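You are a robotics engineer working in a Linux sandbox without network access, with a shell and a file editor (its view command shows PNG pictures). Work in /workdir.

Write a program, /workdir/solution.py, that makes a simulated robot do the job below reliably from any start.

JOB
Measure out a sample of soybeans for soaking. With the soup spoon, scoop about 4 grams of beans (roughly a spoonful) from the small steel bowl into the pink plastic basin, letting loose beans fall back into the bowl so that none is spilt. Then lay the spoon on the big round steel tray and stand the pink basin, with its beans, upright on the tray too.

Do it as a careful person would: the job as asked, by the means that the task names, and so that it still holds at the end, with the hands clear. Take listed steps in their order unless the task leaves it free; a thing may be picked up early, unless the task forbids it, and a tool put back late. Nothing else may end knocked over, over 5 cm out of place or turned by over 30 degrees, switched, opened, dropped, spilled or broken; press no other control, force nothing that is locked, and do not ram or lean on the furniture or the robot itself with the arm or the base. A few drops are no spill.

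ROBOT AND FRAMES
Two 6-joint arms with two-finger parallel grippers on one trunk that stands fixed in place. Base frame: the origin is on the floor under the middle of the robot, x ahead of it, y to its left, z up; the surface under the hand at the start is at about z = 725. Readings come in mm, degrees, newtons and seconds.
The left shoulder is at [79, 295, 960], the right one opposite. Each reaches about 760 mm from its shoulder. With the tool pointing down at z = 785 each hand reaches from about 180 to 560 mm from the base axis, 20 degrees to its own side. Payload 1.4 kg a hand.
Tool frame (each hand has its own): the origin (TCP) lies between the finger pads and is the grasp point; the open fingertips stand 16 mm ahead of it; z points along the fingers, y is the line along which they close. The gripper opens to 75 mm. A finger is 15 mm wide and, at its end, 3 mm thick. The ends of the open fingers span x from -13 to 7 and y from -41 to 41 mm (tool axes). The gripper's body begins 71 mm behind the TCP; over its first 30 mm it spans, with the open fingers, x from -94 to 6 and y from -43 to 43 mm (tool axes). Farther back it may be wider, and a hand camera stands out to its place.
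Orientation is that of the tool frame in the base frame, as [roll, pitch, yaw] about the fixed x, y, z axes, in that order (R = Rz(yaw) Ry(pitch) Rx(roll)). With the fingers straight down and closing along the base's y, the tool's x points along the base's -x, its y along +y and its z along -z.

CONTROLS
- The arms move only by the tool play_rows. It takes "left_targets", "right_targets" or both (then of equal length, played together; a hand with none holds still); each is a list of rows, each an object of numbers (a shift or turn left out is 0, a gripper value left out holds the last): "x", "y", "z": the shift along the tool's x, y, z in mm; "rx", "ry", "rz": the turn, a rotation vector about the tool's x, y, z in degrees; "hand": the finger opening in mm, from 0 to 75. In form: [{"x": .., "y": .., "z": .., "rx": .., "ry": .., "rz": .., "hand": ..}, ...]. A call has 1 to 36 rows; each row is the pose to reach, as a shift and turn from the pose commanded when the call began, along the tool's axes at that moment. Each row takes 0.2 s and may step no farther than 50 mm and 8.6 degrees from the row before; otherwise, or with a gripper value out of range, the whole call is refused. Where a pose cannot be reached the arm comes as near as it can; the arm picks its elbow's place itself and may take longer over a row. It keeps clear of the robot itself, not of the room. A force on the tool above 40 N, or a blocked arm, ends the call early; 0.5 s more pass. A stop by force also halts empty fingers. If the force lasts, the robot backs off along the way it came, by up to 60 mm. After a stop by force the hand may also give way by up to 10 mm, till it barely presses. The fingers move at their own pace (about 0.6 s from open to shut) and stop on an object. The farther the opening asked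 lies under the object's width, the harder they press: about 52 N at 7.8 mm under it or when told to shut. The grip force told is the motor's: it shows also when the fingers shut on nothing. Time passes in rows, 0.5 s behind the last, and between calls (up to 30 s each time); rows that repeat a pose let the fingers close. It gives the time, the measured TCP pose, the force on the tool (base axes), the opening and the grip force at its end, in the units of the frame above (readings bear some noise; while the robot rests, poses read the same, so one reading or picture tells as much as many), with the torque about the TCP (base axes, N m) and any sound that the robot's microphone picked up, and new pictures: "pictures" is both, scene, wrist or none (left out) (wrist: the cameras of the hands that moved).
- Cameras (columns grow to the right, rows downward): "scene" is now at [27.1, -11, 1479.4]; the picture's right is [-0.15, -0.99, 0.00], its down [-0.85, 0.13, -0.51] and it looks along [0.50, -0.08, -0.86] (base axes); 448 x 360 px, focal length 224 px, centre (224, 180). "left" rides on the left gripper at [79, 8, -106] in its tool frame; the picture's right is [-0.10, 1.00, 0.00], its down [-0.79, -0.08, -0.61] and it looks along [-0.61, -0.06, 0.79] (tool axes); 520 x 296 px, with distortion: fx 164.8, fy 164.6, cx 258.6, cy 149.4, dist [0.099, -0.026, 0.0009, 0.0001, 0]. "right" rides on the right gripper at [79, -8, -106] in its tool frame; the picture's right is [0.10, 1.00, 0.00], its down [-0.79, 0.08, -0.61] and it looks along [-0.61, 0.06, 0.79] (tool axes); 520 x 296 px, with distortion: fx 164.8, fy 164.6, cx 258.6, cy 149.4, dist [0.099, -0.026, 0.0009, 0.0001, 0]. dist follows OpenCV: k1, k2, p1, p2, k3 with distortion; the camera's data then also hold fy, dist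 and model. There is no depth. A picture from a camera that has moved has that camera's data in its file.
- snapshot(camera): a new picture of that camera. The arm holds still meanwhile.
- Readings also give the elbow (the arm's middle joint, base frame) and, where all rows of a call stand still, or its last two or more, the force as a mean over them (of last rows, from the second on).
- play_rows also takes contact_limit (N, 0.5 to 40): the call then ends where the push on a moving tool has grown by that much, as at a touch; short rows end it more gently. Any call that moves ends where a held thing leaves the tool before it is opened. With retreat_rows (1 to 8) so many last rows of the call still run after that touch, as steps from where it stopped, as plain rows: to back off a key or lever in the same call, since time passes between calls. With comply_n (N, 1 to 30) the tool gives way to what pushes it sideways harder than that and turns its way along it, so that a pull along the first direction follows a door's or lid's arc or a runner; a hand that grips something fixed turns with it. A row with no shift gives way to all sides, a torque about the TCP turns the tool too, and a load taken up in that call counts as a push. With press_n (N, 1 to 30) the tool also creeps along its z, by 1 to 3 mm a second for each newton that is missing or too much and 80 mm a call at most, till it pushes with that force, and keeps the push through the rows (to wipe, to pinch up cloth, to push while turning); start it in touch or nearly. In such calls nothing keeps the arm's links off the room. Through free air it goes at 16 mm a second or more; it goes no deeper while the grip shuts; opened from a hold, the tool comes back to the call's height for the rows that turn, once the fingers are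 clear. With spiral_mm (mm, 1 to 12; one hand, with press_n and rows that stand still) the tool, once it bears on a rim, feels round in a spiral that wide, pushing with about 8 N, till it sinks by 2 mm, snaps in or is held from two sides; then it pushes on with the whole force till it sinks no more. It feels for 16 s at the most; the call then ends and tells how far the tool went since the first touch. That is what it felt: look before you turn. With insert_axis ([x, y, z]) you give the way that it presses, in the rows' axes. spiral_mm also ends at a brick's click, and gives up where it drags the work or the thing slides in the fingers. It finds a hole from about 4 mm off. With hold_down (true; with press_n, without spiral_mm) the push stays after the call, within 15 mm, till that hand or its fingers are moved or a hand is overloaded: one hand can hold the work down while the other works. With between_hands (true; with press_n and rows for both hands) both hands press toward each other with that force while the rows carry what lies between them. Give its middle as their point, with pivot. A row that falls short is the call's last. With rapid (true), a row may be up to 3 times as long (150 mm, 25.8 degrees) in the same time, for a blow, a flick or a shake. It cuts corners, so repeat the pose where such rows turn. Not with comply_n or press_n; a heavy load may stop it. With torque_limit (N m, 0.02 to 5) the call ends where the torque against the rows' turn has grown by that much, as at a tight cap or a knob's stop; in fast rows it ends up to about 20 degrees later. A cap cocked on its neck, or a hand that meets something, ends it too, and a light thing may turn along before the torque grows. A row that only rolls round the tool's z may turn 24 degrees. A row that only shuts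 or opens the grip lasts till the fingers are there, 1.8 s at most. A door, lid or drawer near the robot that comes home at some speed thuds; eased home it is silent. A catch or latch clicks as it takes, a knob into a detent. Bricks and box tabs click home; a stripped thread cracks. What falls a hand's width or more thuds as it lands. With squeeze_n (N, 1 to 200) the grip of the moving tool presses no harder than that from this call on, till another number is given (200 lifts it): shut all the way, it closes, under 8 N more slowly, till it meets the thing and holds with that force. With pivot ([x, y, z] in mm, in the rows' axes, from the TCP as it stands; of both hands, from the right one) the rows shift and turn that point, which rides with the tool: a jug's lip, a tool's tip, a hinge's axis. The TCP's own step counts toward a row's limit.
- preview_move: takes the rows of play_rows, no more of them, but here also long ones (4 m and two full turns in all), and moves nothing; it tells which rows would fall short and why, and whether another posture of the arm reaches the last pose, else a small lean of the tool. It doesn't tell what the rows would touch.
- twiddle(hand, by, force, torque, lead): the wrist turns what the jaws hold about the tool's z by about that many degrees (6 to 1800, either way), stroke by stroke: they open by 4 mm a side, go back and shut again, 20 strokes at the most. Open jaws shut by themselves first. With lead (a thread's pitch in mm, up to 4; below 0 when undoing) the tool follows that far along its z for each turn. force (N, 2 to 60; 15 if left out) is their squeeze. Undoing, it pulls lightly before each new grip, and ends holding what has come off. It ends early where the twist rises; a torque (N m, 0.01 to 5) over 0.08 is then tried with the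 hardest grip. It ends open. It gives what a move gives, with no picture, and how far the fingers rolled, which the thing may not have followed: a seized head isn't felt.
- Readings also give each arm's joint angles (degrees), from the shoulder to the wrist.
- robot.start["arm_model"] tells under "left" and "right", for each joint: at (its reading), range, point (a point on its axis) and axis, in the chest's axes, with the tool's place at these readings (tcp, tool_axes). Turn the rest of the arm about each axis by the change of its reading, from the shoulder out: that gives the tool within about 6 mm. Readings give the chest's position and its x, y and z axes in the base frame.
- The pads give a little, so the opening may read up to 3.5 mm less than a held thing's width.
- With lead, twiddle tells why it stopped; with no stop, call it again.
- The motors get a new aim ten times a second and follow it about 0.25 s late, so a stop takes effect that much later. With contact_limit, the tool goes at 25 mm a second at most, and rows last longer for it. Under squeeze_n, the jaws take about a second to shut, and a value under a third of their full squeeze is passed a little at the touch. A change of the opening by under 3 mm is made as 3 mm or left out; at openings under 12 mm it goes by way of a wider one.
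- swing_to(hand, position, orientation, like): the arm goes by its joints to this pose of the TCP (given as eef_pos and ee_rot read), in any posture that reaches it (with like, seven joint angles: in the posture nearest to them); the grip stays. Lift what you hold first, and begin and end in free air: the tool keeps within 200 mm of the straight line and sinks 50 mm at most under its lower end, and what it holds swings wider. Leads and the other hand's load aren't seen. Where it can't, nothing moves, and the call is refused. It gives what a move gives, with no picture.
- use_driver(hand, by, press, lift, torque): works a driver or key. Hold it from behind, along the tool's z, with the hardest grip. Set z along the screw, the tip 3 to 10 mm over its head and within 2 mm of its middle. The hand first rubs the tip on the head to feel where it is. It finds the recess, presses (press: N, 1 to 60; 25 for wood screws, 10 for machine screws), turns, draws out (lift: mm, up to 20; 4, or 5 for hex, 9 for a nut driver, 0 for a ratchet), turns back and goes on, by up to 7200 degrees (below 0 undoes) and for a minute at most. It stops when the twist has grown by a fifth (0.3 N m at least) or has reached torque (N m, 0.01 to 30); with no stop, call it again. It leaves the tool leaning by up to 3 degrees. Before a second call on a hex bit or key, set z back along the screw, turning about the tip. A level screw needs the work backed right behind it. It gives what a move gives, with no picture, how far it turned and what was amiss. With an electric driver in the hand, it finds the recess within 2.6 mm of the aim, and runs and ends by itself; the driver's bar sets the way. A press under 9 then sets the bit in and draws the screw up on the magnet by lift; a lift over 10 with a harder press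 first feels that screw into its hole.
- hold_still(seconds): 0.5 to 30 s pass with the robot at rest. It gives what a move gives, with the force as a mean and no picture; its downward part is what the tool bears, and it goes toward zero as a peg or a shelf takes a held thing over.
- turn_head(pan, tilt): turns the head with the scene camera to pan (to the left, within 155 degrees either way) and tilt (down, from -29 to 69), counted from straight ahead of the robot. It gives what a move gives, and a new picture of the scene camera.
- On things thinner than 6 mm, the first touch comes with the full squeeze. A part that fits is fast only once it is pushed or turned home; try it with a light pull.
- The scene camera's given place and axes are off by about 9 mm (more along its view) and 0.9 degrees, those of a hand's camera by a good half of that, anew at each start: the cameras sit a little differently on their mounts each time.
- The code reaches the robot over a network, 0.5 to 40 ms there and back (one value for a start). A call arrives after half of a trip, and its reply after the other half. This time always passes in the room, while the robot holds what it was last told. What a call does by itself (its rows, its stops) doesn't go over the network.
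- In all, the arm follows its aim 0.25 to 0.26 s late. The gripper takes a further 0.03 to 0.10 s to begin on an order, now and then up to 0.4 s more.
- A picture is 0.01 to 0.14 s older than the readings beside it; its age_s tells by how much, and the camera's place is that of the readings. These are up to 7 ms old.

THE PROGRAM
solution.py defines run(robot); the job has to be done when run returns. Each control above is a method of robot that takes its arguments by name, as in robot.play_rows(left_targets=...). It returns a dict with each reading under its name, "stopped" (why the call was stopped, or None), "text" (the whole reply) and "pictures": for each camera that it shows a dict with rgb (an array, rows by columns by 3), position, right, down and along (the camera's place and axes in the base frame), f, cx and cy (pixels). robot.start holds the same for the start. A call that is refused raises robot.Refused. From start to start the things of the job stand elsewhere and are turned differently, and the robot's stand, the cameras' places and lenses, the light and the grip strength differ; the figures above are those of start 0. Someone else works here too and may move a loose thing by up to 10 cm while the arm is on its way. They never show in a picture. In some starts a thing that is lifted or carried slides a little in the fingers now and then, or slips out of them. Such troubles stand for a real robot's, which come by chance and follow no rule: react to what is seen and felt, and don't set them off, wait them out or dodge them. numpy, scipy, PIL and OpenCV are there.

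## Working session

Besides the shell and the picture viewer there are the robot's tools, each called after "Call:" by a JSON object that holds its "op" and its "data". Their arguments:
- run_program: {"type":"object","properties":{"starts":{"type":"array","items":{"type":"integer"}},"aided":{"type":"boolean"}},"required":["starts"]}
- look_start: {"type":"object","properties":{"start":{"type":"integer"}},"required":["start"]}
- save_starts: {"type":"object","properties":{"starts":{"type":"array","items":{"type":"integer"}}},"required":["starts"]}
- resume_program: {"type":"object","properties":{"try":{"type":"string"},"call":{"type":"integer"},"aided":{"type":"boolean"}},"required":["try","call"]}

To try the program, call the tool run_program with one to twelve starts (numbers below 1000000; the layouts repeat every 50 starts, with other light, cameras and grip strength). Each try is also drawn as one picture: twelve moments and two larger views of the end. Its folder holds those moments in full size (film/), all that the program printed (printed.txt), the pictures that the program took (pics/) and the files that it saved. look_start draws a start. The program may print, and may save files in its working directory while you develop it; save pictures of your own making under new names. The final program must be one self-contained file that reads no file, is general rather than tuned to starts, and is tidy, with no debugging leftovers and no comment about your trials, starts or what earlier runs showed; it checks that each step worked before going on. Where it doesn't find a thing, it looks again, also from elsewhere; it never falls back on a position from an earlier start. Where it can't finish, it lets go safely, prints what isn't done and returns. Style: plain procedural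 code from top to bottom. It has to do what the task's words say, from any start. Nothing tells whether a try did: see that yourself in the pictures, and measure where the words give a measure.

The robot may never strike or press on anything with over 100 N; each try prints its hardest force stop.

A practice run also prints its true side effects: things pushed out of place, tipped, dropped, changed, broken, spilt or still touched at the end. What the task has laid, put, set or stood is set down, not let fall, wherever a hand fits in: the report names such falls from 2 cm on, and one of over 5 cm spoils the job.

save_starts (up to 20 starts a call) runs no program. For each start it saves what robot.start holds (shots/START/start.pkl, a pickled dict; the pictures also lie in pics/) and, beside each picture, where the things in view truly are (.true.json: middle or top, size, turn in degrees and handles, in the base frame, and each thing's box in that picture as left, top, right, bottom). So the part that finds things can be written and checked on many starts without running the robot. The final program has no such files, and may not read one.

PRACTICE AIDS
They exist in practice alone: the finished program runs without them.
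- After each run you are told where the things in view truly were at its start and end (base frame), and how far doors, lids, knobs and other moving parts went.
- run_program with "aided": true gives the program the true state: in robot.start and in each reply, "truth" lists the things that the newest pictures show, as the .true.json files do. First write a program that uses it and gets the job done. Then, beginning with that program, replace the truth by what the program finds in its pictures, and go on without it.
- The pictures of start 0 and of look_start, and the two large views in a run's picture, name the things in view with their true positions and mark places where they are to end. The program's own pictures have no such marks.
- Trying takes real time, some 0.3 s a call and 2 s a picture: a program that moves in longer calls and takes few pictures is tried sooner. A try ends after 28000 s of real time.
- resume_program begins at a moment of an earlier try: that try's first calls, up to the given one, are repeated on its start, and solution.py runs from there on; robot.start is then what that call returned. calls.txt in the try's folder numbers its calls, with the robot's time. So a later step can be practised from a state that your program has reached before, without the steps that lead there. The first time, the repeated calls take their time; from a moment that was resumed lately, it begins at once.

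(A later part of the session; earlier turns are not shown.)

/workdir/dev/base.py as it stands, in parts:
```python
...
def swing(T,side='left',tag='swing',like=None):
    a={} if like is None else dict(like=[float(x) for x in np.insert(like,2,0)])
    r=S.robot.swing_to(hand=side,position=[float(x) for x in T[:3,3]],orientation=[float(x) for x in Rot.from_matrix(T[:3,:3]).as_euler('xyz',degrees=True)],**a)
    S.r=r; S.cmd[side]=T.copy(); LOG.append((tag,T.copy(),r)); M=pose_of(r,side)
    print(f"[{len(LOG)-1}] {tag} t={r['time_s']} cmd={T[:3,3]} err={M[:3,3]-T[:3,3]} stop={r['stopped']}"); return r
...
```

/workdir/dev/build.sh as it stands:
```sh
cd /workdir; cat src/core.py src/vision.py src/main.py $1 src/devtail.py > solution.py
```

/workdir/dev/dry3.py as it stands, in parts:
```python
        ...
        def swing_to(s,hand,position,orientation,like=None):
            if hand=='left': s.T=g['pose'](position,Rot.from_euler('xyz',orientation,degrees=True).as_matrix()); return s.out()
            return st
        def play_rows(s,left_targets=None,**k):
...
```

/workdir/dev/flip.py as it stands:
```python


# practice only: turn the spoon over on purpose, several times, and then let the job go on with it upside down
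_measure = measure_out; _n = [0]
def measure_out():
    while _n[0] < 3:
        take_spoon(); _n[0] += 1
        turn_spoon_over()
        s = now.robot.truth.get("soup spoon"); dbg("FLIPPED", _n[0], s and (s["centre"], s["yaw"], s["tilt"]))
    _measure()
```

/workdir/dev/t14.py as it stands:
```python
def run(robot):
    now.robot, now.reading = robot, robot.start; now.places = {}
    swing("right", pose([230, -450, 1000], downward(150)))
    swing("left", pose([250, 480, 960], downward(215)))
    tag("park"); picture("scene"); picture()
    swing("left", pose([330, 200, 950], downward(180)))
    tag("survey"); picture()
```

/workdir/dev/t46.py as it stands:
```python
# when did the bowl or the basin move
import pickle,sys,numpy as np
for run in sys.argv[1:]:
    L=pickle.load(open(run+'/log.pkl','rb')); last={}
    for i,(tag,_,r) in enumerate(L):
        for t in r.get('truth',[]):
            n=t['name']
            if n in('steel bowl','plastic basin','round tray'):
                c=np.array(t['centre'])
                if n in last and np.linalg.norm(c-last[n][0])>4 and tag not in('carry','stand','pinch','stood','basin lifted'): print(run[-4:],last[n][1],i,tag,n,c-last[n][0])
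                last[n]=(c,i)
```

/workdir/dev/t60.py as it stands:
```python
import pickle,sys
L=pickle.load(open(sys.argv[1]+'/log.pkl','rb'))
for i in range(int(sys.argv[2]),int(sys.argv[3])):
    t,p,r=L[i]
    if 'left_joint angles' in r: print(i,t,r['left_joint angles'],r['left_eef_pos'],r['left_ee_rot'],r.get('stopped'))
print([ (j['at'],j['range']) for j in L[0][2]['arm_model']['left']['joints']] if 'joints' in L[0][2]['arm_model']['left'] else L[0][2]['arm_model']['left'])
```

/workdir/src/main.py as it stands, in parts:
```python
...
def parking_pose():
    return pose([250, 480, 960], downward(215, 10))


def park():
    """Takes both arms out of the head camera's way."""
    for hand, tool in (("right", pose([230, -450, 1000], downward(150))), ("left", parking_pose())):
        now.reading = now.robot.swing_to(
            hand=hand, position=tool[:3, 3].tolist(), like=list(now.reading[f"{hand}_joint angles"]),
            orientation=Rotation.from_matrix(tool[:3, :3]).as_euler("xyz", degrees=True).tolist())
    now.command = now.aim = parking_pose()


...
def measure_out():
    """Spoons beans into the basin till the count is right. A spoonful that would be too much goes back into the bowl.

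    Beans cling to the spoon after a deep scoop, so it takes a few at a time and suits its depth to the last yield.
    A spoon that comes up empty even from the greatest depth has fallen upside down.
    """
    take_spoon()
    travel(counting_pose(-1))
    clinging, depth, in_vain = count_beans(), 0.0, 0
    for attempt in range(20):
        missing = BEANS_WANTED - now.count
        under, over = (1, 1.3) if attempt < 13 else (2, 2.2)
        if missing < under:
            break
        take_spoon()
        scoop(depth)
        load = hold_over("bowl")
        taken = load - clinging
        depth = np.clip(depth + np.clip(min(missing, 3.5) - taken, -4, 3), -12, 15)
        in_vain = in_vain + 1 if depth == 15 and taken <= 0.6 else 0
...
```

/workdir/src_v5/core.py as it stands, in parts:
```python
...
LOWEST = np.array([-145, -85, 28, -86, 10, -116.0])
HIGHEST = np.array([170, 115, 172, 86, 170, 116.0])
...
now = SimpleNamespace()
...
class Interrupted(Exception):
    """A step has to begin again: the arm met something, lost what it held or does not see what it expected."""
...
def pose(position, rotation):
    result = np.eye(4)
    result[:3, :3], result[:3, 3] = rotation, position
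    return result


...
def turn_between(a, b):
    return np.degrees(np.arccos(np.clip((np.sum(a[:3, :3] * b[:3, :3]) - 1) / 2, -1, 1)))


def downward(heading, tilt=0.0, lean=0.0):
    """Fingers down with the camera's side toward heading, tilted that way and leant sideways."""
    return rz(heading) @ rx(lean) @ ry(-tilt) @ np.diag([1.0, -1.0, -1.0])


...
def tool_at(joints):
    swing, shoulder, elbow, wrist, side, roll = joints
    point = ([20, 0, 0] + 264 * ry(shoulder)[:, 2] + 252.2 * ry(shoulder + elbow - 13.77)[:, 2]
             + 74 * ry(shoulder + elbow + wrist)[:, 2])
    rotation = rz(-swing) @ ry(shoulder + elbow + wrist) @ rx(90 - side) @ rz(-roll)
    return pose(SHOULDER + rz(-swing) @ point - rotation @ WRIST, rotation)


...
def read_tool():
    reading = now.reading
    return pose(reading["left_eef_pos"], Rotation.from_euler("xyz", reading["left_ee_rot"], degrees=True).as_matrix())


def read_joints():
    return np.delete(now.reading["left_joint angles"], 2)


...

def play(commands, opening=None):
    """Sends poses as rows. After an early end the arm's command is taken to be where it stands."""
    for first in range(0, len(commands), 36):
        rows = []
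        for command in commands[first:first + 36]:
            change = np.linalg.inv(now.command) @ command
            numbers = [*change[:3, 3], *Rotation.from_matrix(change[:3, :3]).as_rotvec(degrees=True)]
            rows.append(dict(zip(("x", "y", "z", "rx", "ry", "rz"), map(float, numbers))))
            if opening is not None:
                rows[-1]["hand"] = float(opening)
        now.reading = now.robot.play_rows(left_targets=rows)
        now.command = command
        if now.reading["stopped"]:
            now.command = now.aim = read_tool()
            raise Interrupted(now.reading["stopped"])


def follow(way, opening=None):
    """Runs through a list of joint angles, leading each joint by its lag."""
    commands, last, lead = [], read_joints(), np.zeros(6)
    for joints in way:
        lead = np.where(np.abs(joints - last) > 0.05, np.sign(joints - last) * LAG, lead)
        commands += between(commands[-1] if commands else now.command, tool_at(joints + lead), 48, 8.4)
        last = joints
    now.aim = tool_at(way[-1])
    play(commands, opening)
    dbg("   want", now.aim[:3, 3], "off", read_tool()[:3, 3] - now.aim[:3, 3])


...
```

```bash
cd /workdir; cp -r src src_v6; python3 - <<'E'
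import re
c=open('src/core.py').read()
old=c[c.index('def play(commands'):c.index('def follow(')]
new='''def swing(hand, tool):
    now.reading = now.robot.swing_to(
        hand=hand, position=tool[:3, 3].tolist(), like=list(now.reading[f"{hand}_joint angles"]),
        orientation=Rotation.from_matrix(tool[:3, :3]).as_euler("xyz", degrees=True).tolist())


def play(commands, opening=None):
    """Sends poses as rows, which count from the arm's last command.

    After a stop that command is the pose where the arm stands. After a row that falls short it is given afresh.
    """
    for first in range(0, len(commands), 36):
        rows = []
        for command in commands[first:first + 36]:
            change = np.linalg.inv(now.command) @ command
            numbers = [*change[:3, 3], *Rotation.from_matrix(change[:3, :3]).as_rotvec(degrees=True)]
            rows.append(dict(zip(("x", "y", "z", "rx", "ry", "rz"), map(float, numbers))))
            if opening is not None:
                rows[-1]["hand"] = float(opening)
        now.reading = now.robot.play_rows(left_targets=rows)
        now.command = command
        if not now.reading["stopped"] and "out of reach" in now.reading["text"]:
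            now.command = now.aim = tool_at(np.clip(read_joints(), LOWEST + 1, HIGHEST - 1))
            swing("left", now.command)
            if np.linalg.norm(now.command[:3, 3] - command[:3, 3]) > 25 or turn_between(now.command, command) > 10:
                raise Interrupted("the arm falls short of a pose")
        if now.reading["stopped"]:
            now.command = now.aim = read_tool()
            raise Interrupted(now.reading["stopped"])


'''
c=c.replace(old,new)
open('src/core.py','w').write(c)
m=open('src/main.py').read()
old=m[m.index('    for hand, tool in (("right"'):m.index('    now.command = now.aim = parking_pose()')]
m=m.replace(old,'''    swing("right", pose([230, -450, 1000], downward(150)))
    swing("left", parking_pose())
''')
open('src/main.py','w').write(m)
E
sed -n 1,14p src/main.py; cat dev/build.sh; sh dev/build.sh dev/flip.py; python3 dev/t46.py runs/039_start503 2>&1 | head
```

```text
# ---------------------------------------------------------------- finding the things

def parking_pose():
    return pose([250, 480, 960], downward(215, 10))


def park():
    """Takes both arms out of the head camera's way."""
    swing("right", pose([230, -450, 1000], downward(150)))
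    swing("left", parking_pose())
    now.command = now.aim = parking_pose()


def viewing_pose(point, *rotations):
cd /workdir; cat src/core.py src/vision.py src/main.py $1 src/devtail.py > solution.py
t503 163 164 scoop steel bowl [4. 3. 0.]
t503 170 171 scoop steel bowl [5. 5. 0.]
```

Call:
{"op": "run_program", "data": {"starts": [514], "aided": true}}

```text
start 514: the program ran to its end; ended at 659 s after 330 calls; force stops 0; side effects: none; picture: runs/040_start514/film.png
truly, at the start (base frame, mm): soup spoon middle [340.0, 294.0, 731.0], turned -21.0 degrees; steel bowl middle [420.0, 0.0, 755.0], turned 90.0 degrees; plastic basin middle [515.0, 163.0, 751.0], turned 167.0 degrees; round tray middle [360.0, -228.0, 735.0], turned 90.0 degrees
truly, at the end (base frame, mm): soup spoon middle [399.0, -221.0, 735.0], turned 93.0 degrees; steel bowl middle [421.0, 1.0, 755.0], turned 90.0 degrees; plastic basin middle [318.0, -298.0, 755.0], turned 109.0 degrees; round tray middle [360.0, -228.0, 735.0], turned 90.0 degrees; tea cup middle [401.0, -669.0, 781.0], turned 90.0 degrees; tea tray middle [515.0, -600.0, 742.0], turned 87.0 degrees; tea cup middle [408.0, -745.0, 781.0], turned 90.0 degrees; tea cup middle [472.0, -748.0, 781.0], turned 90.0 degrees
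Done: the basin holds about 3.2 g and stands on the tray with the spoon.
```

```bash
cd /workdir; grep -n "TEXT\|RECOVER\|FLIP\|swing_to\|COUNT\|LOAD\|FINAL" runs/040_start514/dbg.txt | cut -c1-200 | head -70; python3 dev/t60.py runs/040_start514 40 52 | cut -c1-140 | head -12
```

```text
2:[1] swing_to  t=1.7 p=[342.0, 196.1, 933.1] F=[0.2, 0.5, -0.4] w=75.0
3:[2] swing_to  t=3.1 p=[250.2, 479.5, 959.3] F=[-2.4, -1.8, -1.2] w=75.0
59:FLIP 41.99443823195914 [299.6  89.6 817.6] [318.3 131.4 725. ] -114.99999999999997
73:FLIPPED 1 ([318.0, 138.0, 729.0], 154.0, 174)
104:FLIP 41.84884468406116 [287.4  55.  817.4] [296.7  98.4 725. ] -100.0
116:   TEXT ["left hand out of reach, approached as far as the arm can: row 1 (row 1: the arm can't take that pose from this posture; short by 0.0 mm and 3.0 degrees)"]
117:[52] swing_to flip t=75.2 p=[285.6, 49.2, 821.5] F=[0.3, -0.9, -0.5] w=33.7
120:FLIPPED 2 ([297.0, 109.0, 731.0], -5.0, 0)
151:FLIP 41.785381001911595 [289.5  53.8 816.1] [296.7  98.4 725. ] -100.0
165:FLIPPED 3 ([298.0, 102.0, 729.0], 169.0, 174)
204:COUNT 0 0.0
226:LOAD bowl 0.2
248:LOAD bowl 0.2
270:LOAD bowl 0.1
292:LOAD bowl 0.1
314:LOAD bowl 0.1
336:LOAD bowl 0.0
358:LOAD bowl 0.0
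359:FLIP 42.00549676744672 [292.1  66.1 817.8] [296.7  98.4 725. ] -100.0
373:RECOVER the spoon was upside down
420:COUNT 0 0.1
442:LOAD bowl 7.3
449:LOAD basin 5.6
462:COUNT 4 1.4
484:LOAD bowl 5.5
497:LOAD bowl 1.6
519:LOAD bowl 1.8
541:LOAD bowl 1.6
563:LOAD bowl 3.1
570:LOAD basin 2.7
583:COUNT 5 1.4
605:LOAD bowl 8.9
618:LOAD bowl 2.7
640:LOAD bowl 3.1
662:LOAD bowl 5.7
675:LOAD bowl 3.0
697:LOAD bowl 4.0
704:LOAD basin 3.6
717:COUNT 6 2.4
739:LOAD bowl 7.7
752:LOAD bowl 2.4
774:LOAD bowl 4.2
787:LOAD bowl 3.0
809:LOAD bowl 3.0
831:LOAD bowl 3.1
832:FINAL 6
923:RECOUNT 6 6
40 grasp [5.6, 42.2, 0.0, 118.6, 30.1, 62.0, 68.0] [327.9, 158.7, 748.9] [179.9, -29.9, -114.9] None
41 grasp [5.5, 43.5, 0.0, 118.1, 29.4, 62.0, 68.0] [329.4, 159.0, 743.0] [179.8, -29.9, -114.8] None
42 grasp [5.4, 43.7, 0.0, 118.2, 28.8, 61.4, 68.0] [329.8, 158.5, 742.3] [-179.7, -30.3, -114.8] None
43 grasp [5.3, 44.3, 0.0, 117.5, 29.0, 60.8, 67.6] [332.4, 157.9, 742.5] [-179.4, -30.9, -115.0] None
44 grasp [5.8, 29.0, 0.0, 117.1, 44.5, 62.1, 68.4] [328.8, 158.2, 825.8] [179.9, -29.7, -114.7] None
46 flip [23.5, 6.2, 0.0, 139.6, 4.1, 26.2, -57.5] [287.9, 55.9, 885.4] [179.0, 67.6, 79.3] None
47 flip [23.6, 16.4, 0.0, 143.8, -10.4, 26.0, -57.1] [285.0, 56.2, 835.3] [-179.9, 67.7, 80.2] None
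48 flip [23.4, 20.0, 0.0, 144.5, -14.9, 26.0, -56.9] [285.8, 56.5, 820.6] [179.9, 67.8, 80.3] None
49 flip [23.5, 21.4, 0.0, 144.5, -17.3, 24.4, -56.8] [285.8, 53.1, 819.9] [178.3, 69.3, 77.9] None
50 flip [23.5, 22.7, 0.0, 144.1, -18.7, 23.1, -56.8] [286.2, 50.6, 819.0] [177.5, 70.6, 76.6] None
51 flip [23.5, 22.6, 0.0, 144.2, -19.2, 22.4, -56.3] [285.7, 49.3, 821.3] [177.9, 71.2, 76.7] None
{'at': [17.52, 15.79, 0.0, 97.21, 66.68, 89.6, 17.45], 'range': [[-148.0, 173.0], [-88.0, 118.0], [0.0, 0.0], [2.0, 175.0], [-88.0, 88.0], [
```

```bash
cd /workdir; for d in runs/03[5-9]_* runs/040_*; do [ -f $d/dbg.txt ] && echo $(basename $d) scoops $(grep -c "^STROKE" $d/dbg.txt | awk '{print $1/2}') $(grep "^COUNT" $d/dbg.txt | awk '{printf "%s(%s) ", $2,$3}') $(grep "FINAL\|RECOUNT" $d/dbg.txt | tr '\n' ' '); done | cut -c1-170
```

```text
035_start331 scoops 0
035_start335 scoops 0
035_start337 scoops 0
035_start339 scoops 0
035_start340 scoops 0
035_start341 scoops 0
035_start343 scoops 0
035_start344 scoops 0
035_start345 scoops 0
035_start349 scoops 0
036_start305 scoops 0
036_start312 scoops 0
036_start326 scoops 0
036_start341 scoops 0
036_start344 scoops 0
036_start345 scoops 0
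037_start405 scoops 7 0.0(0.0) 1.0051711(0.0) 1.9503702(0.0) 3.8243449(0.0) 4.8241267(0.0) 8.760518(0.0) FINAL 8.760518 RECOUNT 9.397049 8.760518
037_start431 scoops 10 0.0(0.0) 2.9537213(0.0) 4.166614(0.0) 6.241758(0.0) 7.480165(1.8) FINAL 7.480165 RECOUNT 6.352523 7.480165
037_start435 scoops 5 0.0(0.0) 3.1051233(0.0) 5.075355(0.0) 5.854141(0.0) 7.831403(0.0) FINAL 7.831403 RECOUNT 7.7108226 7.831403
037_start436 scoops 5 0.0(0.0) 0.6940318(0.0) 5.066191(0.0) 6.160499(0.0) 7.361117(0.0) FINAL 7.361117 RECOUNT 8.284127 7.361117
037_start437 scoops 2 0.0(0.0) 5.752276(0.0) 7.8074293(0.0) FINAL 7.8074293 RECOUNT 7.915382 7.8074293
037_start439 scoops 6 0.0(0.0) 5.6571527(0.7) 7.67657(0.9) FINAL 7.67657 RECOUNT 7.9802403 7.67657
037_start440 scoops 4 0.0(0.1) 5.2550693(0.0) 8.37563(0.0) FINAL 8.37563 RECOUNT 8.406835 8.37563
037_start441 scoops 5 0.0(0.0) 0.9134026(0.0) 5.160744(0.0) 8.588252(0.0) FINAL 8.588252 RECOUNT 8.783738 8.588252
037_start443 scoops 3 0.0(0.1) 2.9786758(0.0) 4.0462136(0.0) 6.713567(0.0) FINAL 6.713567 RECOUNT 6.811189 6.713567
037_start444 scoops 7 0.0(0.1) 5.7838783(0.0) 8.290936(0.0) FINAL 8.290936 RECOUNT 9.257308 8.290936
037_start445 scoops 5.5 0.0(0.0) 0.8951607(1.1) 4.698064(1.2) 6.80363(1.1) FINAL 6.80363 RECOUNT 8.118136 6.80363
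037_start449 scoops 4 0.0(0.0) 2.6622772(0.0) 3.6127543(0.0) 4.5685096(0.0) 6.8203454(0.0) FINAL 6.8203454 RECOUNT 6.4048047 6.8203454
038_start500 scoops 7 None(0.0) 0(0.0) 2(0.0) 3(0.0) 6(0.0) 7(0.0) FINAL 7 RECOUNT 7 7
038_start501 scoops 6 0(0.0) 5(0.0) 6(0.0) 7(0.9) FINAL 7 RECOUNT 7 7
038_start502 scoops 5 None(0.0) 0(0.0) 4(0.0) 5(0.0) 7(0.0) FINAL 7 RECOUNT 7 7
038_start503 scoops 0
038_start504 scoops 6 0(0.0) 1(0.0) 3(0.0) 4(0.0) 7(0.1) FINAL 7 RECOUNT 7 7
038_start506 scoops 5 0(0.0) 2(0.0) 5(0.0) 8(1.0) FINAL 8 RECOUNT 7 8
038_start507 scoops 2 0(0.0) 4(1.3) 7(1.3) FINAL 7 RECOUNT 8 7
038_start508 scoops 4 0(0.0) 6(0.0) 6(0.0) 7(0.0) FINAL 7 RECOUNT 8 7
038_start509 scoops 20 0(0.0) FINAL 0 RECOUNT 0 0
038_start510 scoops 5 0(0.0) 5(0.0) 6(0.0) 7(0.0) FINAL 7 RECOUNT 8 7
038_start511 scoops 6 0(0.0) 4(0.0) 5(0.0) 6(0.0) 8(0.0) FINAL 8 RECOUNT 8 8
038_start513 scoops 3 0(0.0) 5(0.0) 6(0.0) 7(0.0) FINAL 7 RECOUNT 7 7
039_start503 scoops 9 0(0.0) 0(0.0) 5(0.0) 9(0.0) FINAL 9 RECOUNT 9 9
039_start509 scoops 13 0(0.0) 0(0.6) 3(0.5) 5(1.1) 6(0.9) 7(0.9) FINAL 7 RECOUNT 7 7
039_start514 scoops 1 0(0.0) None(0.0) None(0.0) None(0.0) None(0.0) None(0.0) None(0.0) None(0.0) None(0.0) None(0.0) None(0.0) None(0.0) None(0.0) None(0.0) None(0.0) N
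039_start522 scoops 13 0(0.0) 0(0.1) 1(0.0) 2(0.0) 4(0.0) 6(0.0) 7(0.0) FINAL 7 RECOUNT 8 7
040_start514 scoops 20 0(0.0) 0(0.1) 4(1.4) 5(1.4) 6(2.4) FINAL 6 RECOUNT 6 6
```

```bash
cd /workdir; cat src/vision.py
```

```text
# ---------------------------------------------------------------- seeing

def rim_outline(name):
    """The edges of a round thing's rim, as pairs of points close together."""
    return np.concatenate([np.stack([ring(radius, HEIGHT[name], 72, phase=phase) for phase in (0, 0.01)], 1)
                           for radius in RADII[name]])


def spoon_outline(tail=-66.0):
    """The edges of the spoon from its tip to tail, as pairs of points close together."""
    handle = [[(x, y, 12), (x + 0.3, y, 12)] for x in np.arange(13, tail, -4.0) for y in (-5.5, 5.5)]
    dish = np.stack([dish_ring(0, 44, phase) for phase in (0, 0.01)], 1)
    return np.concatenate([dish[dish[:, 0, 0] > 16.5], np.reshape(handle, (-1, 2, 3))])


def finger_outline(opening):
    """The outer and inner edges of the fingers as the hand's camera sees them, as pairs of points close together."""
    edges = np.array([[(6, 3, 12), (6, 7.4, -12.5)], [(6, 7.4, -12.5), (5.5, 18, -37)], [(-12, 0, 9), (-40.4, 0, -36)]])
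    parts = np.linspace(0.1, 0.9, 10)[:, None, None] + [[0], [0.01]]
    pairs = np.concatenate([start + parts * (end - start) for start, end in edges]) + [0, opening / 2, 0]
    return np.concatenate([pairs, pairs * [1, -1, 1]])


def project(view, points):
    """Pixel columns and rows of points; far outside the picture where the camera cannot see them."""
    local = (np.asarray(points) - view.position) @ view.axes
    flat = local[..., :2] / np.maximum(local[..., 2:], 1e-6)
    square = np.sum(flat ** 2, -1, keepdims=True)
    pixels = flat * (1 + view.bend[0] * square + view.bend[1] * square ** 2) * view.focal + view.middle
    return np.where(square < 3.5, pixels, -1000).astype(np.float32)


def sample(image, pixels):
    rows = pixels.reshape(-1, pixels.shape[-2], 2)
    return cv2.remap(np.float32(image), rows, None, cv2.INTER_LINEAR).reshape(pixels.shape[:-1] + image.shape[2:])


def shape_mask(view, points, grow=0):
    """The pixels covered by the convex hull of points."""
    mask = np.zeros(view.lab.shape[:2], np.uint8)
    pixels = project(view, points)
    pixels = pixels[pixels[:, 0] > -1000]
    if len(pixels) > 2:
        cv2.fillConvexPoly(mask, cv2.convexHull(np.round(pixels).astype(np.int32)), 1)
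    return cv2.dilate(mask, np.ones((2 * grow + 1, 2 * grow + 1))) > 0


def edge_field(lab, blur):
    """Edge directions as doubled-angle vectors, of length near 1 at any clear edge."""
    smooth = cv2.GaussianBlur(lab * np.float32([1, 1.5, 1.5]), (0, 0), blur)
    down, right = np.gradient(smooth, axis=(0, 1))
    power = np.sum(right ** 2 + down ** 2, -1)
    field = np.stack([np.sum(right ** 2 - down ** 2, -1), np.sum(2 * right * down, -1)], -1)
    return field / (power + 10 * np.percentile(power[power > 0], 30) + 0.5)[..., None]


def make_view(shot, tool=None):
    """A picture with its camera; for the hand's camera the fingers' pixels are marked as not free."""
    view = SimpleNamespace(
        position=np.array(shot["position"]), axes=np.array([shot["right"], shot["down"], shot["along"]]).T,
        focal=np.array([shot["f"], shot.get("fy", shot["f"])]), middle=np.array([shot["cx"], shot["cy"]]),
        bend=shot.get("dist", [0, 0]), rgb=shot["rgb"].astype(np.float32) / 255, tool=tool)
    view.lab = cv2.cvtColor(view.rgb, cv2.COLOR_RGB2Lab)
    view.edges = edge_field(view.lab, 0.8)
    view.free = np.zeros(view.lab.shape[:2], bool)
    view.free[2:-2, 2:-2] = True
    if tool is not None:
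        view.position = view.position + tool[:3, :3] @ now.camera_error
        points = hand_points(read_opening() + 1)
        points = points[(points[:, 0] < 10) & (points[:, 2] > -90)]
        for part in (points[:, 1] > 0, points[:, 1] < 0, points[:, 2] < -50):
            view.free &= ~shape_mask(view, apply(tool, points[part]), 6)
    return view


def look(camera):
    shot = now.robot.snapshot(camera=camera)["pictures"][camera]
    return make_view(shot, read_tool() if camera == "left" else None)


def top_view(view, free, near, reach, z, size):
    """The picture as seen from above on the level z, around near or over all the table: places, colours, visibility."""
    low, high = ((120, -480), (820, 540)) if near is None else (near[:2] - reach, near[:2] + reach)
    x, y = np.meshgrid(np.arange(low[0], high[0], size), np.arange(low[1], high[1], size))
    cells = np.stack([x, y, np.full(x.shape, z)], -1)
    pixels = project(view, cells)
    return cells, sample(view.lab, pixels), sample(free, pixels) > 0.99


def outline_map(field, outline, size):
    """How well the outline, set at each cell of a top view, runs along edges."""
    reach = int(np.abs(outline[:, 0, :2]).max() / size) + 2
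    kernel = np.zeros((2 * reach + 1, 2 * reach + 1, 2), np.float32)
    angle = 2 * np.radians(bearing((outline[:, 1] - outline[:, 0]).T))
    column, row = np.round(outline[:, 0, :2] / size).astype(int).T + reach
    np.add.at(kernel, (row, column), -np.c_[np.cos(angle), np.sin(angle)] / len(outline))
    return sum(cv2.filter2D(field[..., k], -1, kernel[..., k], borderType=cv2.BORDER_CONSTANT) for k in (0, 1))


def outline_match(view, free, outlines):
    """For outlines in the room: how well their visible parts run along edges, and the share that is visible."""
    pixels = project(view, outlines)
    along = pixels[..., 1, :] - pixels[..., 0, :]
    angle = 2 * np.arctan2(along[..., 1], along[..., 0])
    field, seen = sample(view.edges, pixels[..., 0, :]), sample(free, pixels[..., 0, :])
    match = -seen * (field[..., 0] * np.cos(angle) + field[..., 1] * np.sin(angle))
    return match.sum(-1) / (seen.sum(-1) + 0.1 * seen.shape[-1]), seen.mean(-1)


def fit_outline(view, free, outline, start, spread, slack):
    """Shifts and turns an outline from the pose start till it matches the picture best.

    Spread and slack hold three shifts and three turns in the outline's own axes: how far to search, and how far
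    to stray at a small cost. Gives the pose, the match and the share of the outline that is visible.
    """
    generator = np.random.default_rng(0)
    best = np.zeros((12, 6))
    for scale in np.geomspace(1, 0.04, 10):
        trials = np.concatenate([best, np.repeat(best, 30, 0) + generator.normal(size=(360, 6)) * spread * scale])
        turns = start[:3, :3] @ Rotation.from_rotvec(trials[:, 3:], degrees=True).as_matrix()
        shifts = apply(start, trials[:, :3])
        points = outline.reshape(-1, 3) @ turns.transpose(0, 2, 1) + shifts[:, None]
        match, seen = outline_match(view, free, points.reshape(len(trials), -1, 2, 3))
        order = np.argsort(0.01 * np.sum((trials / slack) ** 2, 1) - match)
        best = trials[order[:12]]
    return pose(shifts[order[0]], turns[order[0]]), match[order[0]], seen[order[0]]


def calibrate(shot):
    """Notes how far the hand's camera sits off its given place, by where its picture shows the fingers."""
    view = make_view(shot, read_tool())
    place, match, _ = fit_outline(view, np.ones_like(view.free), finger_outline(read_opening()), view.tool,
                                  [7, 7, 7, 0, 0, 0], [100, 100, 100, 1, 1, 1])
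    dbg("CALIB", (np.linalg.inv(view.tool) @ place)[:3, 3], f"{match:.2f}")
    if match > 0.6:
        now.camera_error = now.camera_error - (np.linalg.inv(view.tool) @ place)[:3, 3]


def find_round(view, name, near=None):
    """The middle of a round thing's foot, or None. It is sought on the whole table or around near."""
    radius, size, outline = RADII[name][0], 2.5, rim_outline(name)
    cells, lab, seen = top_view(view, view.free, near, radius + 120, TABLE + HEIGHT[name], size)
    if seen.sum() < 200:
        return None
    brightest = np.percentile(view.lab[view.free][:, 0], 70)
    light, red, yellow = np.moveaxis(lab, -1, 0)
    colour = {"basin": (red > 18) & (yellow < red),
              "bowl": (yellow > 0.3 * light + 3) & (yellow > 1.5 * red) & (light < 0.85 * brightest),
              "tray": light > 22}[name]
    span = np.linspace(-1, 1, int(1.3 * radius / size))
    inside = np.hypot(span, span[:, None]) < 1
    coloured, visible = (cv2.filter2D(np.float32(part), -1, inside / inside.sum()) for part in (colour & seen, seen))
    field = cv2.GaussianBlur(edge_field(lab, 1.0) * seen[..., None], (0, 0), 1.2)
    score = outline_map(field, outline, size) * np.minimum(2 * coloured / (visible + 0.1), 1)
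    guesses, depth = [], 0 if view.tool is None else 7
    if near is not None:
        score[flat_distance(cells, near) > 130] = 0
        guesses.append(upright(near, 0, (TABLE + near[2]) / 2))
    guesses.append(upright(cells.reshape(-1, 3)[np.argmax(score)], 0))
    fits = [fit_outline(view, view.free, outline, guess, [8, 8, depth, 0, 0, 0], [100, 100, 10, 1, 1, 1])
            for guess in guesses]
    place, match, share = max(fits, key=lambda fit: fit[1])
    dbg("   round", name, place[:3, 3], f"{score.max():.2f} {match:.2f} {share:.2f}"); now.debug = (score.max(), match, share)
    return place[:3, 3] if score.max() > 0.1 and match > 0.4 and share > 0.35 else None


def fit_spoon(view, free, guess, slack):
    """Fits the lying spoon's outline on several levels, as the hand's camera may be higher or lower than it reads."""
    levels, depth = ((0,), 0) if view.tool is None else ((0, 14, 26, -12), 3)
    sight, fits = guess[:3, 3] - view.position, []
    for level in levels:
        start = shifted(guess, sight * level / sight[2])
        place, match, share = fit_outline(view, free, spoon_outline(), start, [5, 3, depth, 0, 0, 4], slack)
        fits.append((place, match - 0.002 * abs(level), share))
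    return max(fits, key=lambda fit: fit[1])


def glitter(view, free, place):
    """The spread of lightness in the dish of a spoon at this pose; steel is full of lights and darks."""
    dish = view.lab[shape_mask(view, apply(place, dish_ring(-3))) & free]
    return dish[:, 0].std() if len(dish) > 15 else 0


def ground_about(view, free, place):
    """The colours of the ground about a spoon at this pose, but for the shade under the bowl and the basin."""
    sides = [(x, y, 12) for x in (0, -15, -30) for y in (-20, 20)]
    points = apply(place, np.concatenate([np.delete(dish_ring(12, 60), range(22, 39), 0), sides]))
    pixels = project(view, points)
    usable = sample(free, pixels) > 0.99
    for name in {"bowl", "basin"} & set(now.places):
        usable &= flat_distance(points, now.places[name]) > RADII[name][0] + 15
    return sample(view.lab, pixels)[usable]


def find_spoon(view, near=None):
    """The pose of the spoon where it lies, or None. It is sought on the whole table or around near."""
    free, outline = view.free.copy(), spoon_outline()
    size = 2.5 if view.tool is None else 2.0
    for name in {"bowl", "basin"} & set(now.places):
        free &= ~shape_mask(view, skin(name) + now.places[name], 1)
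    cells, lab, seen = top_view(view, free, near, 190, TABLE + 12, size)
    if seen.sum() < 200:
        return None
    field = cv2.GaussianBlur(edge_field(lab, 0.8) * seen[..., None], (0, 0), 1.0)
    in_dish = outline[:, 0, 0] > 15
    guesses = []
    for heading in range(0, 360, 10):
        dish, handle = (outline_map(field, outline[part] @ rz(heading).T, size) for part in (in_dish, ~in_dish))
        score = np.maximum(dish, 0) * (np.maximum(handle, 0) + 0.1) * (flat_distance(cells, SHOULDER) < 720)
        guesses.append((score.max(), upright(cells.reshape(-1, 3)[np.argmax(score)], heading)))
    best, best_quality = None, 0.35
    for _, guess in sorted(guesses, key=lambda guess: -guess[0])[:3]:
        place, match, share = fit_spoon(view, free, guess, [100, 100, 6, 1, 1, 100])
        around = ground_about(view, free, place)
        if match > 0.45 and share > 0.55 and len(around) > 9:
            ground = np.median(around, 0)
            quality = match - 0.7 * np.percentile(np.linalg.norm(around - ground, axis=1), 80) / ground[0]
            if quality > best_quality and glitter(view, free, place) > 0.12 * ground[0]:
                best, best_quality = place, quality
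    dbg("   spoon", None if best is None else np.r_[best[:3, 3], bearing(best[:3, 0])], f"{best_quality:.2f}"); now.debug = (best_quality,)
    return None if best is None else upright(best[:3, 3], bearing(best[:3, 0]))


def confirm_spoon(view, least, dish_will_do=False):
    """The lying spoon's pose fitted from the known one, even where its dish is hidden.

    Gives None where the outline matches by less than least, unless the glitter of the dish will do to make up for it.
    """
    fits = [fit_spoon(view, view.free, now.spoon @ upright([0, shift], 0, 0), [15, 15, 5, 1, 1, 8])
            for shift in (-8, 0, 8)]
    place, match, share = max(fits, key=lambda fit: fit[1])
    dbg("   confirm", np.r_[place[:3, 3], bearing(place[:3, 0])], f"{match:.2f} {share:.2f}"); now.debug = (match, share)
    if dish_will_do and glitter(view, view.free, place) > 0.18 * np.median(view.lab[view.free][:, 0]):
        match += 0.12
    return upright(place[:3, 3], bearing(place[:3, 0])) if match > least and share > 0.2 else None


def spoon_nearby(view):
    """The lying spoon's pose in a view of its supposed place, or None."""
    spoon = find_spoon(view, now.spoon[:3, 3])
    return confirm_spoon(view, 0.42, dish_will_do=True) if spoon is None else spoon


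def fit_grip(view, grip):
    """The tool's pose in the frame of what it holds, fitted from a guess, and how well that matches the picture."""
    hinge = pose(hinge_of(grip), np.eye(3))
    if now.held == "spoon":
        outline, spread, slack = spoon_outline(hinge[0, 3]), [7, 2, 2, 0, 5, 1.5], [15, 5, 3, 1, 10, 2]
    else:
        outline, spread, slack = rim_outline("basin"), [3, 3, 4, 4, 4, 3], [5, 5, 6, 8, 6, 5]
    start = view.tool @ np.linalg.inv(grip) @ hinge
    place, match, share = fit_outline(view, view.free, outline - hinge[:3, 3], start, spread, slack)
    dbg("   grip", (np.linalg.inv(start) @ place)[:3, 3], Rotation.from_matrix(start[:3, :3].T @ place[:3, :3]).as_rotvec(degrees=True), f"{match:.2f} {share:.2f}"); now.debug = (match, share)
    return hinge @ np.linalg.inv(place) @ view.tool, match if share > 0.35 else 0


def find_grip(view):
    """The tool's pose in the frame of what it holds, which may have slid or swung; None if nothing is there."""
    if now.held == "spoon" and now.grip[0, 0] < -0.9:
        # Held the other way round, the spoon lies behind the fingers, and only their opening tells of it.
        return now.grip if read_opening() > 6 else None
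    if now.held == "spoon":
        least, swings = 0.33, [(pitch, 0) for pitch in (-15, 15, 30, 45, 60, 75)]
    else:
        least, swings = 0.53, [(pitch, roll) for pitch in (-20, -10, 0, 10) for roll in (-12, 0, 12)]
    fits = [fit_grip(view, now.grip)]
    if fits[0][1] < least + 0.12:
        fits += [fit_grip(view, swung(now.grip, *swing)) for swing in swings]
    grip, match = max(fits, key=lambda fit: fit[1])
    return grip if match > least else None


def beans_in_spoon(view):
    """The number of beans in the held spoon, by the area of its dish that is yellower than the grey fingers."""
    size = 0.5
    x, y = np.meshgrid(np.arange(34, 68, size), np.arange(-20, 20, size))
    cells = np.stack([x, y, np.full(x.shape, 11)], -1)
    colours = sample(view.rgb, project(view, apply(view.tool @ np.linalg.inv(now.grip), cells)))
    fingers = view.rgb[shape_mask(view, apply(view.tool, [(0, side, z) for side in (-20, 20) for z in (-35, -70)]))]
    fingers = fingers[fingers[:, 1] < np.percentile(fingers[:, 1], 70)].mean(0)
    yellow = [np.log((rgb[..., 0] + rgb[..., 1] + 0.02) / (2 * rgb[..., 2] + 0.02))
              for rgb in (cv2.GaussianBlur(colours, (0, 0), 0.8), fingers)]
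    share = np.clip((yellow[0] - yellow[1] - 0.23) / 0.12, 0, 1)
    return share[np.hypot((x - DISH[0]) / 26, y / 19.8) < 0.97].sum() * size ** 2 / BEAN_AREA


def beans_in_basin(view):
    """The number of beans in the basin, by their area and their bright middles; None if part of its floor is hidden."""
    centre, size = now.places["basin"], 0.7
    cells, _, seen = top_view(view, view.free, centre, 62, centre[2] + 6, size)
    floor = flat_distance(cells, centre) < BASIN_FLOOR + 7
    if seen[floor].mean() < 0.97:
        return None
    red, green, blue = np.moveaxis(sample(view.rgb, project(view, cells)), -1, 0)
    yellow = (green - blue) / (red + 0.02)
    share = (yellow - np.median(yellow[floor])) / 0.45
    smooth = ndimage.gaussian_filter(share, 1.5)
    beans = ndimage.binary_dilation(smooth > 0.35, iterations=4) & floor & seen
    shine = ndimage.gaussian_filter(share * green, 1.15) - ndimage.gaussian_filter(share * green, 5)
    highest = cv2.dilate(shine, cv2.getStructuringElement(cv2.MORPH_ELLIPSE, (13, 13)))
    middles = beans & (smooth > 0.5) & (shine == highest)
    dbg("   beans", f"{share[beans].sum() * size ** 2 / BEAN_AREA:.1f}", middles.sum())
    return round(0.55 * share[beans].sum() * size ** 2 / BEAN_AREA + 0.45 * middles.sum())


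def inspect(names=("tray", "bowl", "basin")):
    """Looks with the hand's camera and notes the grip and the named things nearby. Gives the view and those found."""
    view, found = look("left"), []
    if now.held:
        grip = find_grip(view)
        if grip is None:
            raise Interrupted(f"the {now.held} is not seen in the fingers")
        now.grip, change = grip, turn_between(grip, now.grip)
        if now.held == "spoon" and change > 22:
            raise Interrupted("the spoon has swung in the fingers")
        parts = [skin("basin")]
        if now.held == "spoon":
            parts = [dish_ring(3), [(x, y, 12) for x in (20, -67) for y in (-9, 9)]]
        for part in parts:
            view.free &= ~shape_mask(view, apply(view.tool @ np.linalg.inv(grip), part), 1)
    for name in names:
        if name != now.held and flat_distance(now.places[name], view.position) < 235:
            centre = find_round(view, name, now.places[name])
            if centre is not None:
                now.places[name] = centre
                found.append(name)
    return view, found
```

```bash
cd /workdir; python3 - <<'E'
m=open('src/main.py').read()
m=m.replace("for attempt in range(20):\n        missing","for attempt in range(24):\n        missing").replace("(1, 1.3) if attempt < 13","(1, 1.1) if attempt < 17")
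open('src/main.py','w').write(m)
c=open('src/core.py').read()
old=c[c.index('        if not now.reading["stopped"] and "out of reach"'):c.index('def follow(')]
new='''        if now.reading["stopped"]:
            now.command = now.aim = read_tool()
            raise Interrupted(now.reading["stopped"])
        if "out of reach" in now.reading["text"]:
            now.command = now.aim = tool_at(np.clip(read_joints(), LOWEST + 1, HIGHEST - 1))
            swing("left", now.command)
            if np.linalg.norm(now.command[:3, 3] - command[:3, 3]) > 25 or turn_between(now.command, command) > 10:
                raise Interrupted("the arm falls short of a pose")


'''
c=c.replace(old,new)
open('src/core.py','w').write(c)
E
sh dev/build.sh; cat dev/sum.sh
```

```text
for d in "$@"; do echo "== $d $(tail -1 $d/printed.txt | cut -c1-70)"; awk '/^STROKE/{s=1; dep=$4} /^LOAD bowl/{printf "b%s ", $3} /^LOAD basin/{printf "B%s ", $3} /^TIP bowl/{printf "dump "} /^COUNT/{printf "[%.1f+%s] ", $2, $3} /^FINAL/{printf "FINAL %.1f ", $2} /^RECOVER/{printf "<%s> ", substr($0,9,60)} /^RECOUNT/{printf "re=%.1f ", $2} /^SPOT/{printf "relay "} /^GRIP/{printf "g "} /^PINCH/{printf "p "} /play_rows scoop/{if(s){printf "|%.0f| ",dep;s=0}} END{print ""}' $d/dbg.txt | cut -c1-900; done
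```

Call:
{"op": "run_program", "data": {"starts": [515,516,517,518,519,520,521,523,524,525,526,527], "aided": true}}

```text
start 515: the program ran to its end; ended at 149 s after 96 calls; force stops 0; side effects: none; picture: runs/041_start515/film.png
truly, at the start (base frame, mm): soup spoon middle [350.0, 280.0, 731.0], turned 125.0 degrees; steel bowl middle [520.0, 50.0, 755.0], turned 90.0 degrees; plastic basin middle [693.0, 205.0, 751.0], turned 59.0 degrees; round tray middle [460.0, -178.0, 735.0], turned 90.0 degrees
truly, at the end (base frame, mm): soup spoon middle [503.0, -154.0, 735.0], turned 104.0 degrees; steel bowl middle [520.0, 50.0, 755.0], turned 90.0 degrees; plastic basin middle [425.0, -254.0, 755.0], turned 5.0 degrees; round tray middle [459.0, -174.0, 735.0], turned 90.0 degrees; tea cup middle [502.0, -619.0, 781.0], turned 90.0 degrees; tea cup middle [508.0, -695.0, 781.0], turned 90.0 degrees
Done: the basin holds about 3.8 g and stands on the tray with the spoon.

start 516: the program ran to its end; ended at 259 s after 140 calls; force stops 0; side effects: none; picture: runs/041_start516/film.png
truly, at the start (base frame, mm): soup spoon middle [363.0, 106.0, 731.0], turned 17.0 degrees; steel bowl middle [570.0, 91.0, 755.0], turned 7.0 degrees; plastic basin middle [579.0, 267.0, 751.0], turned 177.0 degrees; round tray middle [460.0, -178.0, 735.0], turned 90.0 degrees
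truly, at the end (base frame, mm): soup spoon middle [517.0, -148.0, 735.0], turned 104.0 degrees; steel bowl middle [570.0, 91.0, 755.0], turned 7.0 degrees; plastic basin middle [406.0, -234.0, 755.0], turned 132.0 degrees; round tray middle [460.0, -177.0, 735.0], turned 90.0 degrees; tea cup middle [502.0, -619.0, 781.0], turned 90.0 degrees; tea cup middle [508.0, -695.0, 781.0], turned 90.0 degrees
Done: the basin holds about 4.3 g and stands on the tray with the spoon.

start 517: the program ran to its end; ended at 218 s after 108 calls; force stops 0; side effects: none; picture: runs/041_start517/film.png
truly, at the start (base frame, mm): soup spoon middle [331.0, 104.0, 731.0], turned -32.0 degrees; steel bowl middle [470.0, 50.0, 755.0], turned 90.0 degrees; plastic basin middle [554.0, 290.0, 751.0], turned 30.0 degrees; round tray middle [410.0, -178.0, 735.0], turned 90.0 degrees
truly, at the end (base frame, mm): soup spoon middle [442.0, -141.0, 735.0], turned 102.0 degrees; steel bowl middle [470.0, 50.0, 755.0], turned 90.0 degrees; plastic basin middle [390.0, -242.0, 755.0], turned -16.0 degrees; round tray middle [410.0, -178.0, 735.0], turned 90.0 degrees; tea cup middle [451.0, -619.0, 781.0], turned 90.0 degrees; tea cup middle [458.0, -695.0, 781.0], turned 90.0 degrees; tea tray middle [565.0, -550.0, 742.0], turned 87.0 degrees; tea cup middle [522.0, -698.0, 781.0], turned 90.0 degrees
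Done: the basin holds about 3.8 g and stands on the tray with the spoon.

start 518: the program ran to its end; ended at 168 s after 90 calls; force stops 0; side effects: none; picture: runs/041_start518/film.png
truly, at the start (base frame, mm): soup spoon middle [433.0, 305.0, 731.0], turned -5.0 degrees; steel bowl middle [520.0, 100.0, 755.0], turned 90.0 degrees; plastic basin middle [612.0, 327.0, 751.0], turned 174.0 degrees; round tray middle [460.0, -128.0, 735.0], turned 90.0 degrees
truly, at the end (base frame, mm): soup spoon middle [502.0, -112.0, 735.0], turned 103.0 degrees; steel bowl middle [520.0, 100.0, 755.0], turned 90.0 degrees; plastic basin middle [436.0, -200.0, 755.0], turned 124.0 degrees; round tray middle [460.0, -128.0, 735.0], turned 90.0 degrees; tea cup middle [501.0, -569.0, 781.0], turned 90.0 degrees; tea cup middle [508.0, -645.0, 781.0], turned 90.0 degrees
Done: the basin holds about 3.8 g and stands on the tray with the spoon.

start 519: the program ran to its end; ended at 130 s after 75 calls; force stops 0; side effects: none; picture: runs/041_start519/film.png
truly, at the start (base frame, mm): soup spoon middle [390.0, 191.0, 731.0], turned 151.0 degrees; steel bowl middle [569.0, 84.0, 755.0], turned -108.0 degrees; plastic basin middle [618.0, 283.0, 751.0], turned 125.0 degrees; round tray middle [460.0, -178.0, 735.0], turned 90.0 degrees
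truly, at the end (base frame, mm): soup spoon middle [494.0, -154.0, 735.0], turned 103.0 degrees; steel bowl middle [569.0, 84.0, 755.0], turned -108.0 degrees; plastic basin middle [423.0, -240.0, 755.0], turned 73.0 degrees; round tray middle [460.0, -177.0, 735.0], turned 90.0 degrees; tea cup middle [502.0, -619.0, 781.0], turned 90.0 degrees; tea cup middle [508.0, -695.0, 781.0], turned 90.0 degrees
Done: the basin holds about 3.8 g and stands on the tray with the spoon.

start 520: the program ran to its end; ended at 350 s after 164 calls; force stops 0; side effects: none; picture: runs/041_start520/film.png
truly, at the start (base frame, mm): soup spoon middle [247.0, 290.0, 731.0], turned 63.0 degrees; steel bowl middle [420.0, 50.0, 755.0], turned 90.0 degrees; plastic basin middle [492.0, 300.0, 751.0], turned -10.0 degrees; round tray middle [360.0, -178.0, 735.0], turned 90.0 degrees
truly, at the end (base frame, mm): soup spoon middle [408.0, -174.0, 735.0], turned 93.0 degrees; steel bowl middle [420.0, 50.0, 755.0], turned 90.0 degrees; plastic basin middle [345.0, -256.0, 755.0], turned -66.0 degrees; round tray middle [360.0, -178.0, 735.0], turned 90.0 degrees; tea cup middle [401.0, -619.0, 781.0], turned 90.0 degrees; tea cup middle [408.0, -695.0, 781.0], turned 90.0 degrees; tea tray middle [515.0, -550.0, 742.0], turned 87.0 degrees; tea cup middle [472.0, -698.0, 781.0], turned 90.0 degrees; teapot lid middle [568.0, -666.0, 888.0], turned -120.0 degrees; teapot middle [569.0, -663.0, 818.0], turned -120.0 degrees
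Done: the basin holds about 3.8 g and stands on the tray with the spoon.

start 521: the program ran to its end; ended at 341 s after 174 calls; force stops 0; side effects: none; picture: runs/041_start521/film.png
truly, at the start (base frame, mm): soup spoon middle [266.0, 260.0, 731.0], turned 30.0 degrees; steel bowl middle [470.0, 100.0, 755.0], turned 90.0 degrees; plastic basin middle [526.0, 356.0, 751.0], turned -105.0 degrees; round tray middle [410.0, -128.0, 735.0], turned 90.0 degrees
truly, at the end (base frame, mm): soup spoon middle [441.0, -100.0, 735.0], turned 104.0 degrees; steel bowl middle [470.0, 100.0, 755.0], turned 90.0 degrees; plastic basin middle [401.0, -209.0, 755.0], turned -161.0 degrees; round tray middle [410.0, -128.0, 735.0], turned 90.0 degrees; tea cup middle [451.0, -569.0, 781.0], turned 90.0 degrees; tea cup middle [458.0, -645.0, 781.0], turned 90.0 degrees; tea cup middle [522.0, -648.0, 781.0], turned 90.0 degrees; tea tray middle [565.0, -500.0, 742.0], turned 87.0 degrees; teapot lid middle [618.0, -616.0, 888.0], turned -120.0 degrees
Done: the basin holds about 3.8 g and stands on the tray with the spoon.

start 523: the program ran to its end; ended at 227 s after 130 calls; force stops 0; side effects: none; picture: runs/041_start523/film.png
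truly, at the start (base frame, mm): soup spoon middle [272.0, 337.0, 731.0], turned -131.0 degrees; steel bowl middle [420.0, 100.0, 755.0], turned 90.0 degrees; plastic basin middle [511.0, 294.0, 751.0], turned 161.0 degrees; round tray middle [360.0, -128.0, 735.0], turned 90.0 degrees
truly, at the end (base frame, mm): soup spoon middle [404.0, -122.0, 735.0], turned 98.0 degrees; steel bowl middle [420.0, 100.0, 755.0], turned 90.0 degrees; plastic basin middle [354.0, -216.0, 755.0], turned 103.0 degrees; round tray middle [360.0, -128.0, 735.0], turned 90.0 degrees; tea cup middle [401.0, -569.0, 781.0], turned 90.0 degrees; tea cup middle [408.0, -645.0, 781.0], turned 90.0 degrees; tea cup middle [472.0, -648.0, 781.0], turned 90.0 degrees; tea tray middle [515.0, -500.0, 742.0], turned 87.0 degrees; teapot lid middle [568.0, -616.0, 888.0], turned -120.0 degrees; teapot middle [569.0, -613.0, 818.0], turned -120.0 degrees
Done: the basin holds about 4.3 g and stands on the tray with the spoon.

start 524: the program ran to its end; ended at 320 s after 150 calls; force stops 0; side effects: none; picture: runs/041_start524/film.png
truly, at the start (base frame, mm): soup spoon middle [438.0, 263.0, 731.0], turned 35.0 degrees; steel bowl middle [520.0, 50.0, 755.0], turned 90.0 degrees; plastic basin middle [637.0, 231.0, 751.0], turned 124.0 degrees; round tray middle [460.0, -178.0, 735.0], turned 90.0 degrees
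truly, at the end (base frame, mm): soup spoon middle [491.0, -163.0, 735.0], turned 102.0 degrees; steel bowl middle [520.0, 50.0, 755.0], turned 90.0 degrees; plastic basin middle [428.0, -249.0, 755.0], turned 76.0 degrees; round tray middle [460.0, -178.0, 735.0], turned 90.0 degrees; tea cup middle [502.0, -619.0, 781.0], turned 90.0 degrees; tea cup middle [508.0, -695.0, 781.0], turned 90.0 degrees
Done: the basin holds about 3.8 g and stands on the tray with the spoon.

start 525: the program ran to its end; ended at 242 s after 131 calls; force stops 0; side effects: none; picture: runs/041_start525/film.png
truly, at the start (base frame, mm): soup spoon middle [243.0, 232.0, 731.0], turned 160.0 degrees; steel bowl middle [420.0, 50.0, 755.0], turned 90.0 degrees; plastic basin middle [410.0, 239.0, 751.0], turned 158.0 degrees; round tray middle [360.0, -178.0, 735.0], turned 90.0 degrees
truly, at the end (base frame, mm): soup spoon middle [400.0, -155.0, 735.0], turned 93.0 degrees; steel bowl middle [420.0, 50.0, 755.0], turned 90.0 degrees; plastic basin middle [344.0, -253.0, 755.0], turned 108.0 degrees; round tray middle [360.0, -179.0, 735.0], turned 90.0 degrees; tea cup middle [402.0, -619.0, 781.0], turned 90.0 degrees; tea cup middle [408.0, -695.0, 781.0], turned 90.0 degrees; tea tray middle [515.0, -550.0, 742.0], turned 87.0 degrees; tea cup middle [473.0, -698.0, 781.0], turned 90.0 degrees; teapot lid middle [568.0, -666.0, 888.0], turned -120.0 degrees; teapot middle [570.0, -663.0, 818.0], turned -120.0 degrees
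Done: the basin holds about 3.8 g and stands on the tray with the spoon.

start 526: the program ran to its end; ended at 313 s after 161 calls; force stops 0; side effects: none; picture: runs/041_start526/film.png
truly, at the start (base frame, mm): soup spoon middle [362.0, 348.0, 731.0], turned -39.0 degrees; steel bowl middle [408.0, 130.0, 755.0], turned -17.0 degrees; plastic basin middle [583.0, 210.0, 751.0], turned -1.0 degrees; round tray middle [460.0, -178.0, 735.0], turned 90.0 degrees
truly, at the end (base frame, mm): soup spoon middle [500.0, -150.0, 735.0], turned 103.0 degrees; steel bowl middle [408.0, 130.0, 755.0], turned -17.0 degrees; plastic basin middle [422.0, -241.0, 755.0], turned -38.0 degrees; round tray middle [460.0, -177.0, 735.0], turned 90.0 degrees; tea cup middle [502.0, -619.0, 781.0], turned 90.0 degrees; tea cup middle [508.0, -695.0, 781.0], turned 90.0 degrees
Done: the basin holds about 4.3 g and stands on the tray with the spoon.

start 527: the program ran to its end; ended at 274 s after 143 calls; force stops 0; side effects: none; picture: runs/041_start527/film.png
truly, at the start (base frame, mm): soup spoon middle [296.0, 353.0, 731.0], turned -153.0 degrees; steel bowl middle [420.0, 100.0, 755.0], turned 90.0 degrees; plastic basin middle [548.0, 281.0, 751.0], turned 25.0 degrees; round tray middle [360.0, -128.0, 735.0], turned 90.0 degrees
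truly, at the end (base frame, mm): soup spoon middle [402.0, -85.0, 735.0], turned 102.0 degrees; steel bowl middle [420.0, 100.0, 755.0], turned 90.0 degrees; plastic basin middle [348.0, -186.0, 755.0], turned -24.0 degrees; round tray middle [360.0, -127.0, 735.0], turned 90.0 degrees; tea cup middle [401.0, -569.0, 781.0], turned 90.0 degrees; tea cup middle [408.0, -645.0, 781.0], turned 90.0 degrees; tea cup middle [472.0, -648.0, 781.0], turned 90.0 degrees; tea tray middle [515.0, -500.0, 742.0], turned 87.0 degrees; teapot lid middle [568.0, -616.0, 888.0], turned -120.0 degrees; teapot middle [569.0, -613.0, 818.0], turned -120.0 degrees; garlic clove middle [385.0, -770.0, 732.0], turned 111.0 degrees
Done: the basin holds about 4.3 g and stands on the tray with the spoon.
```

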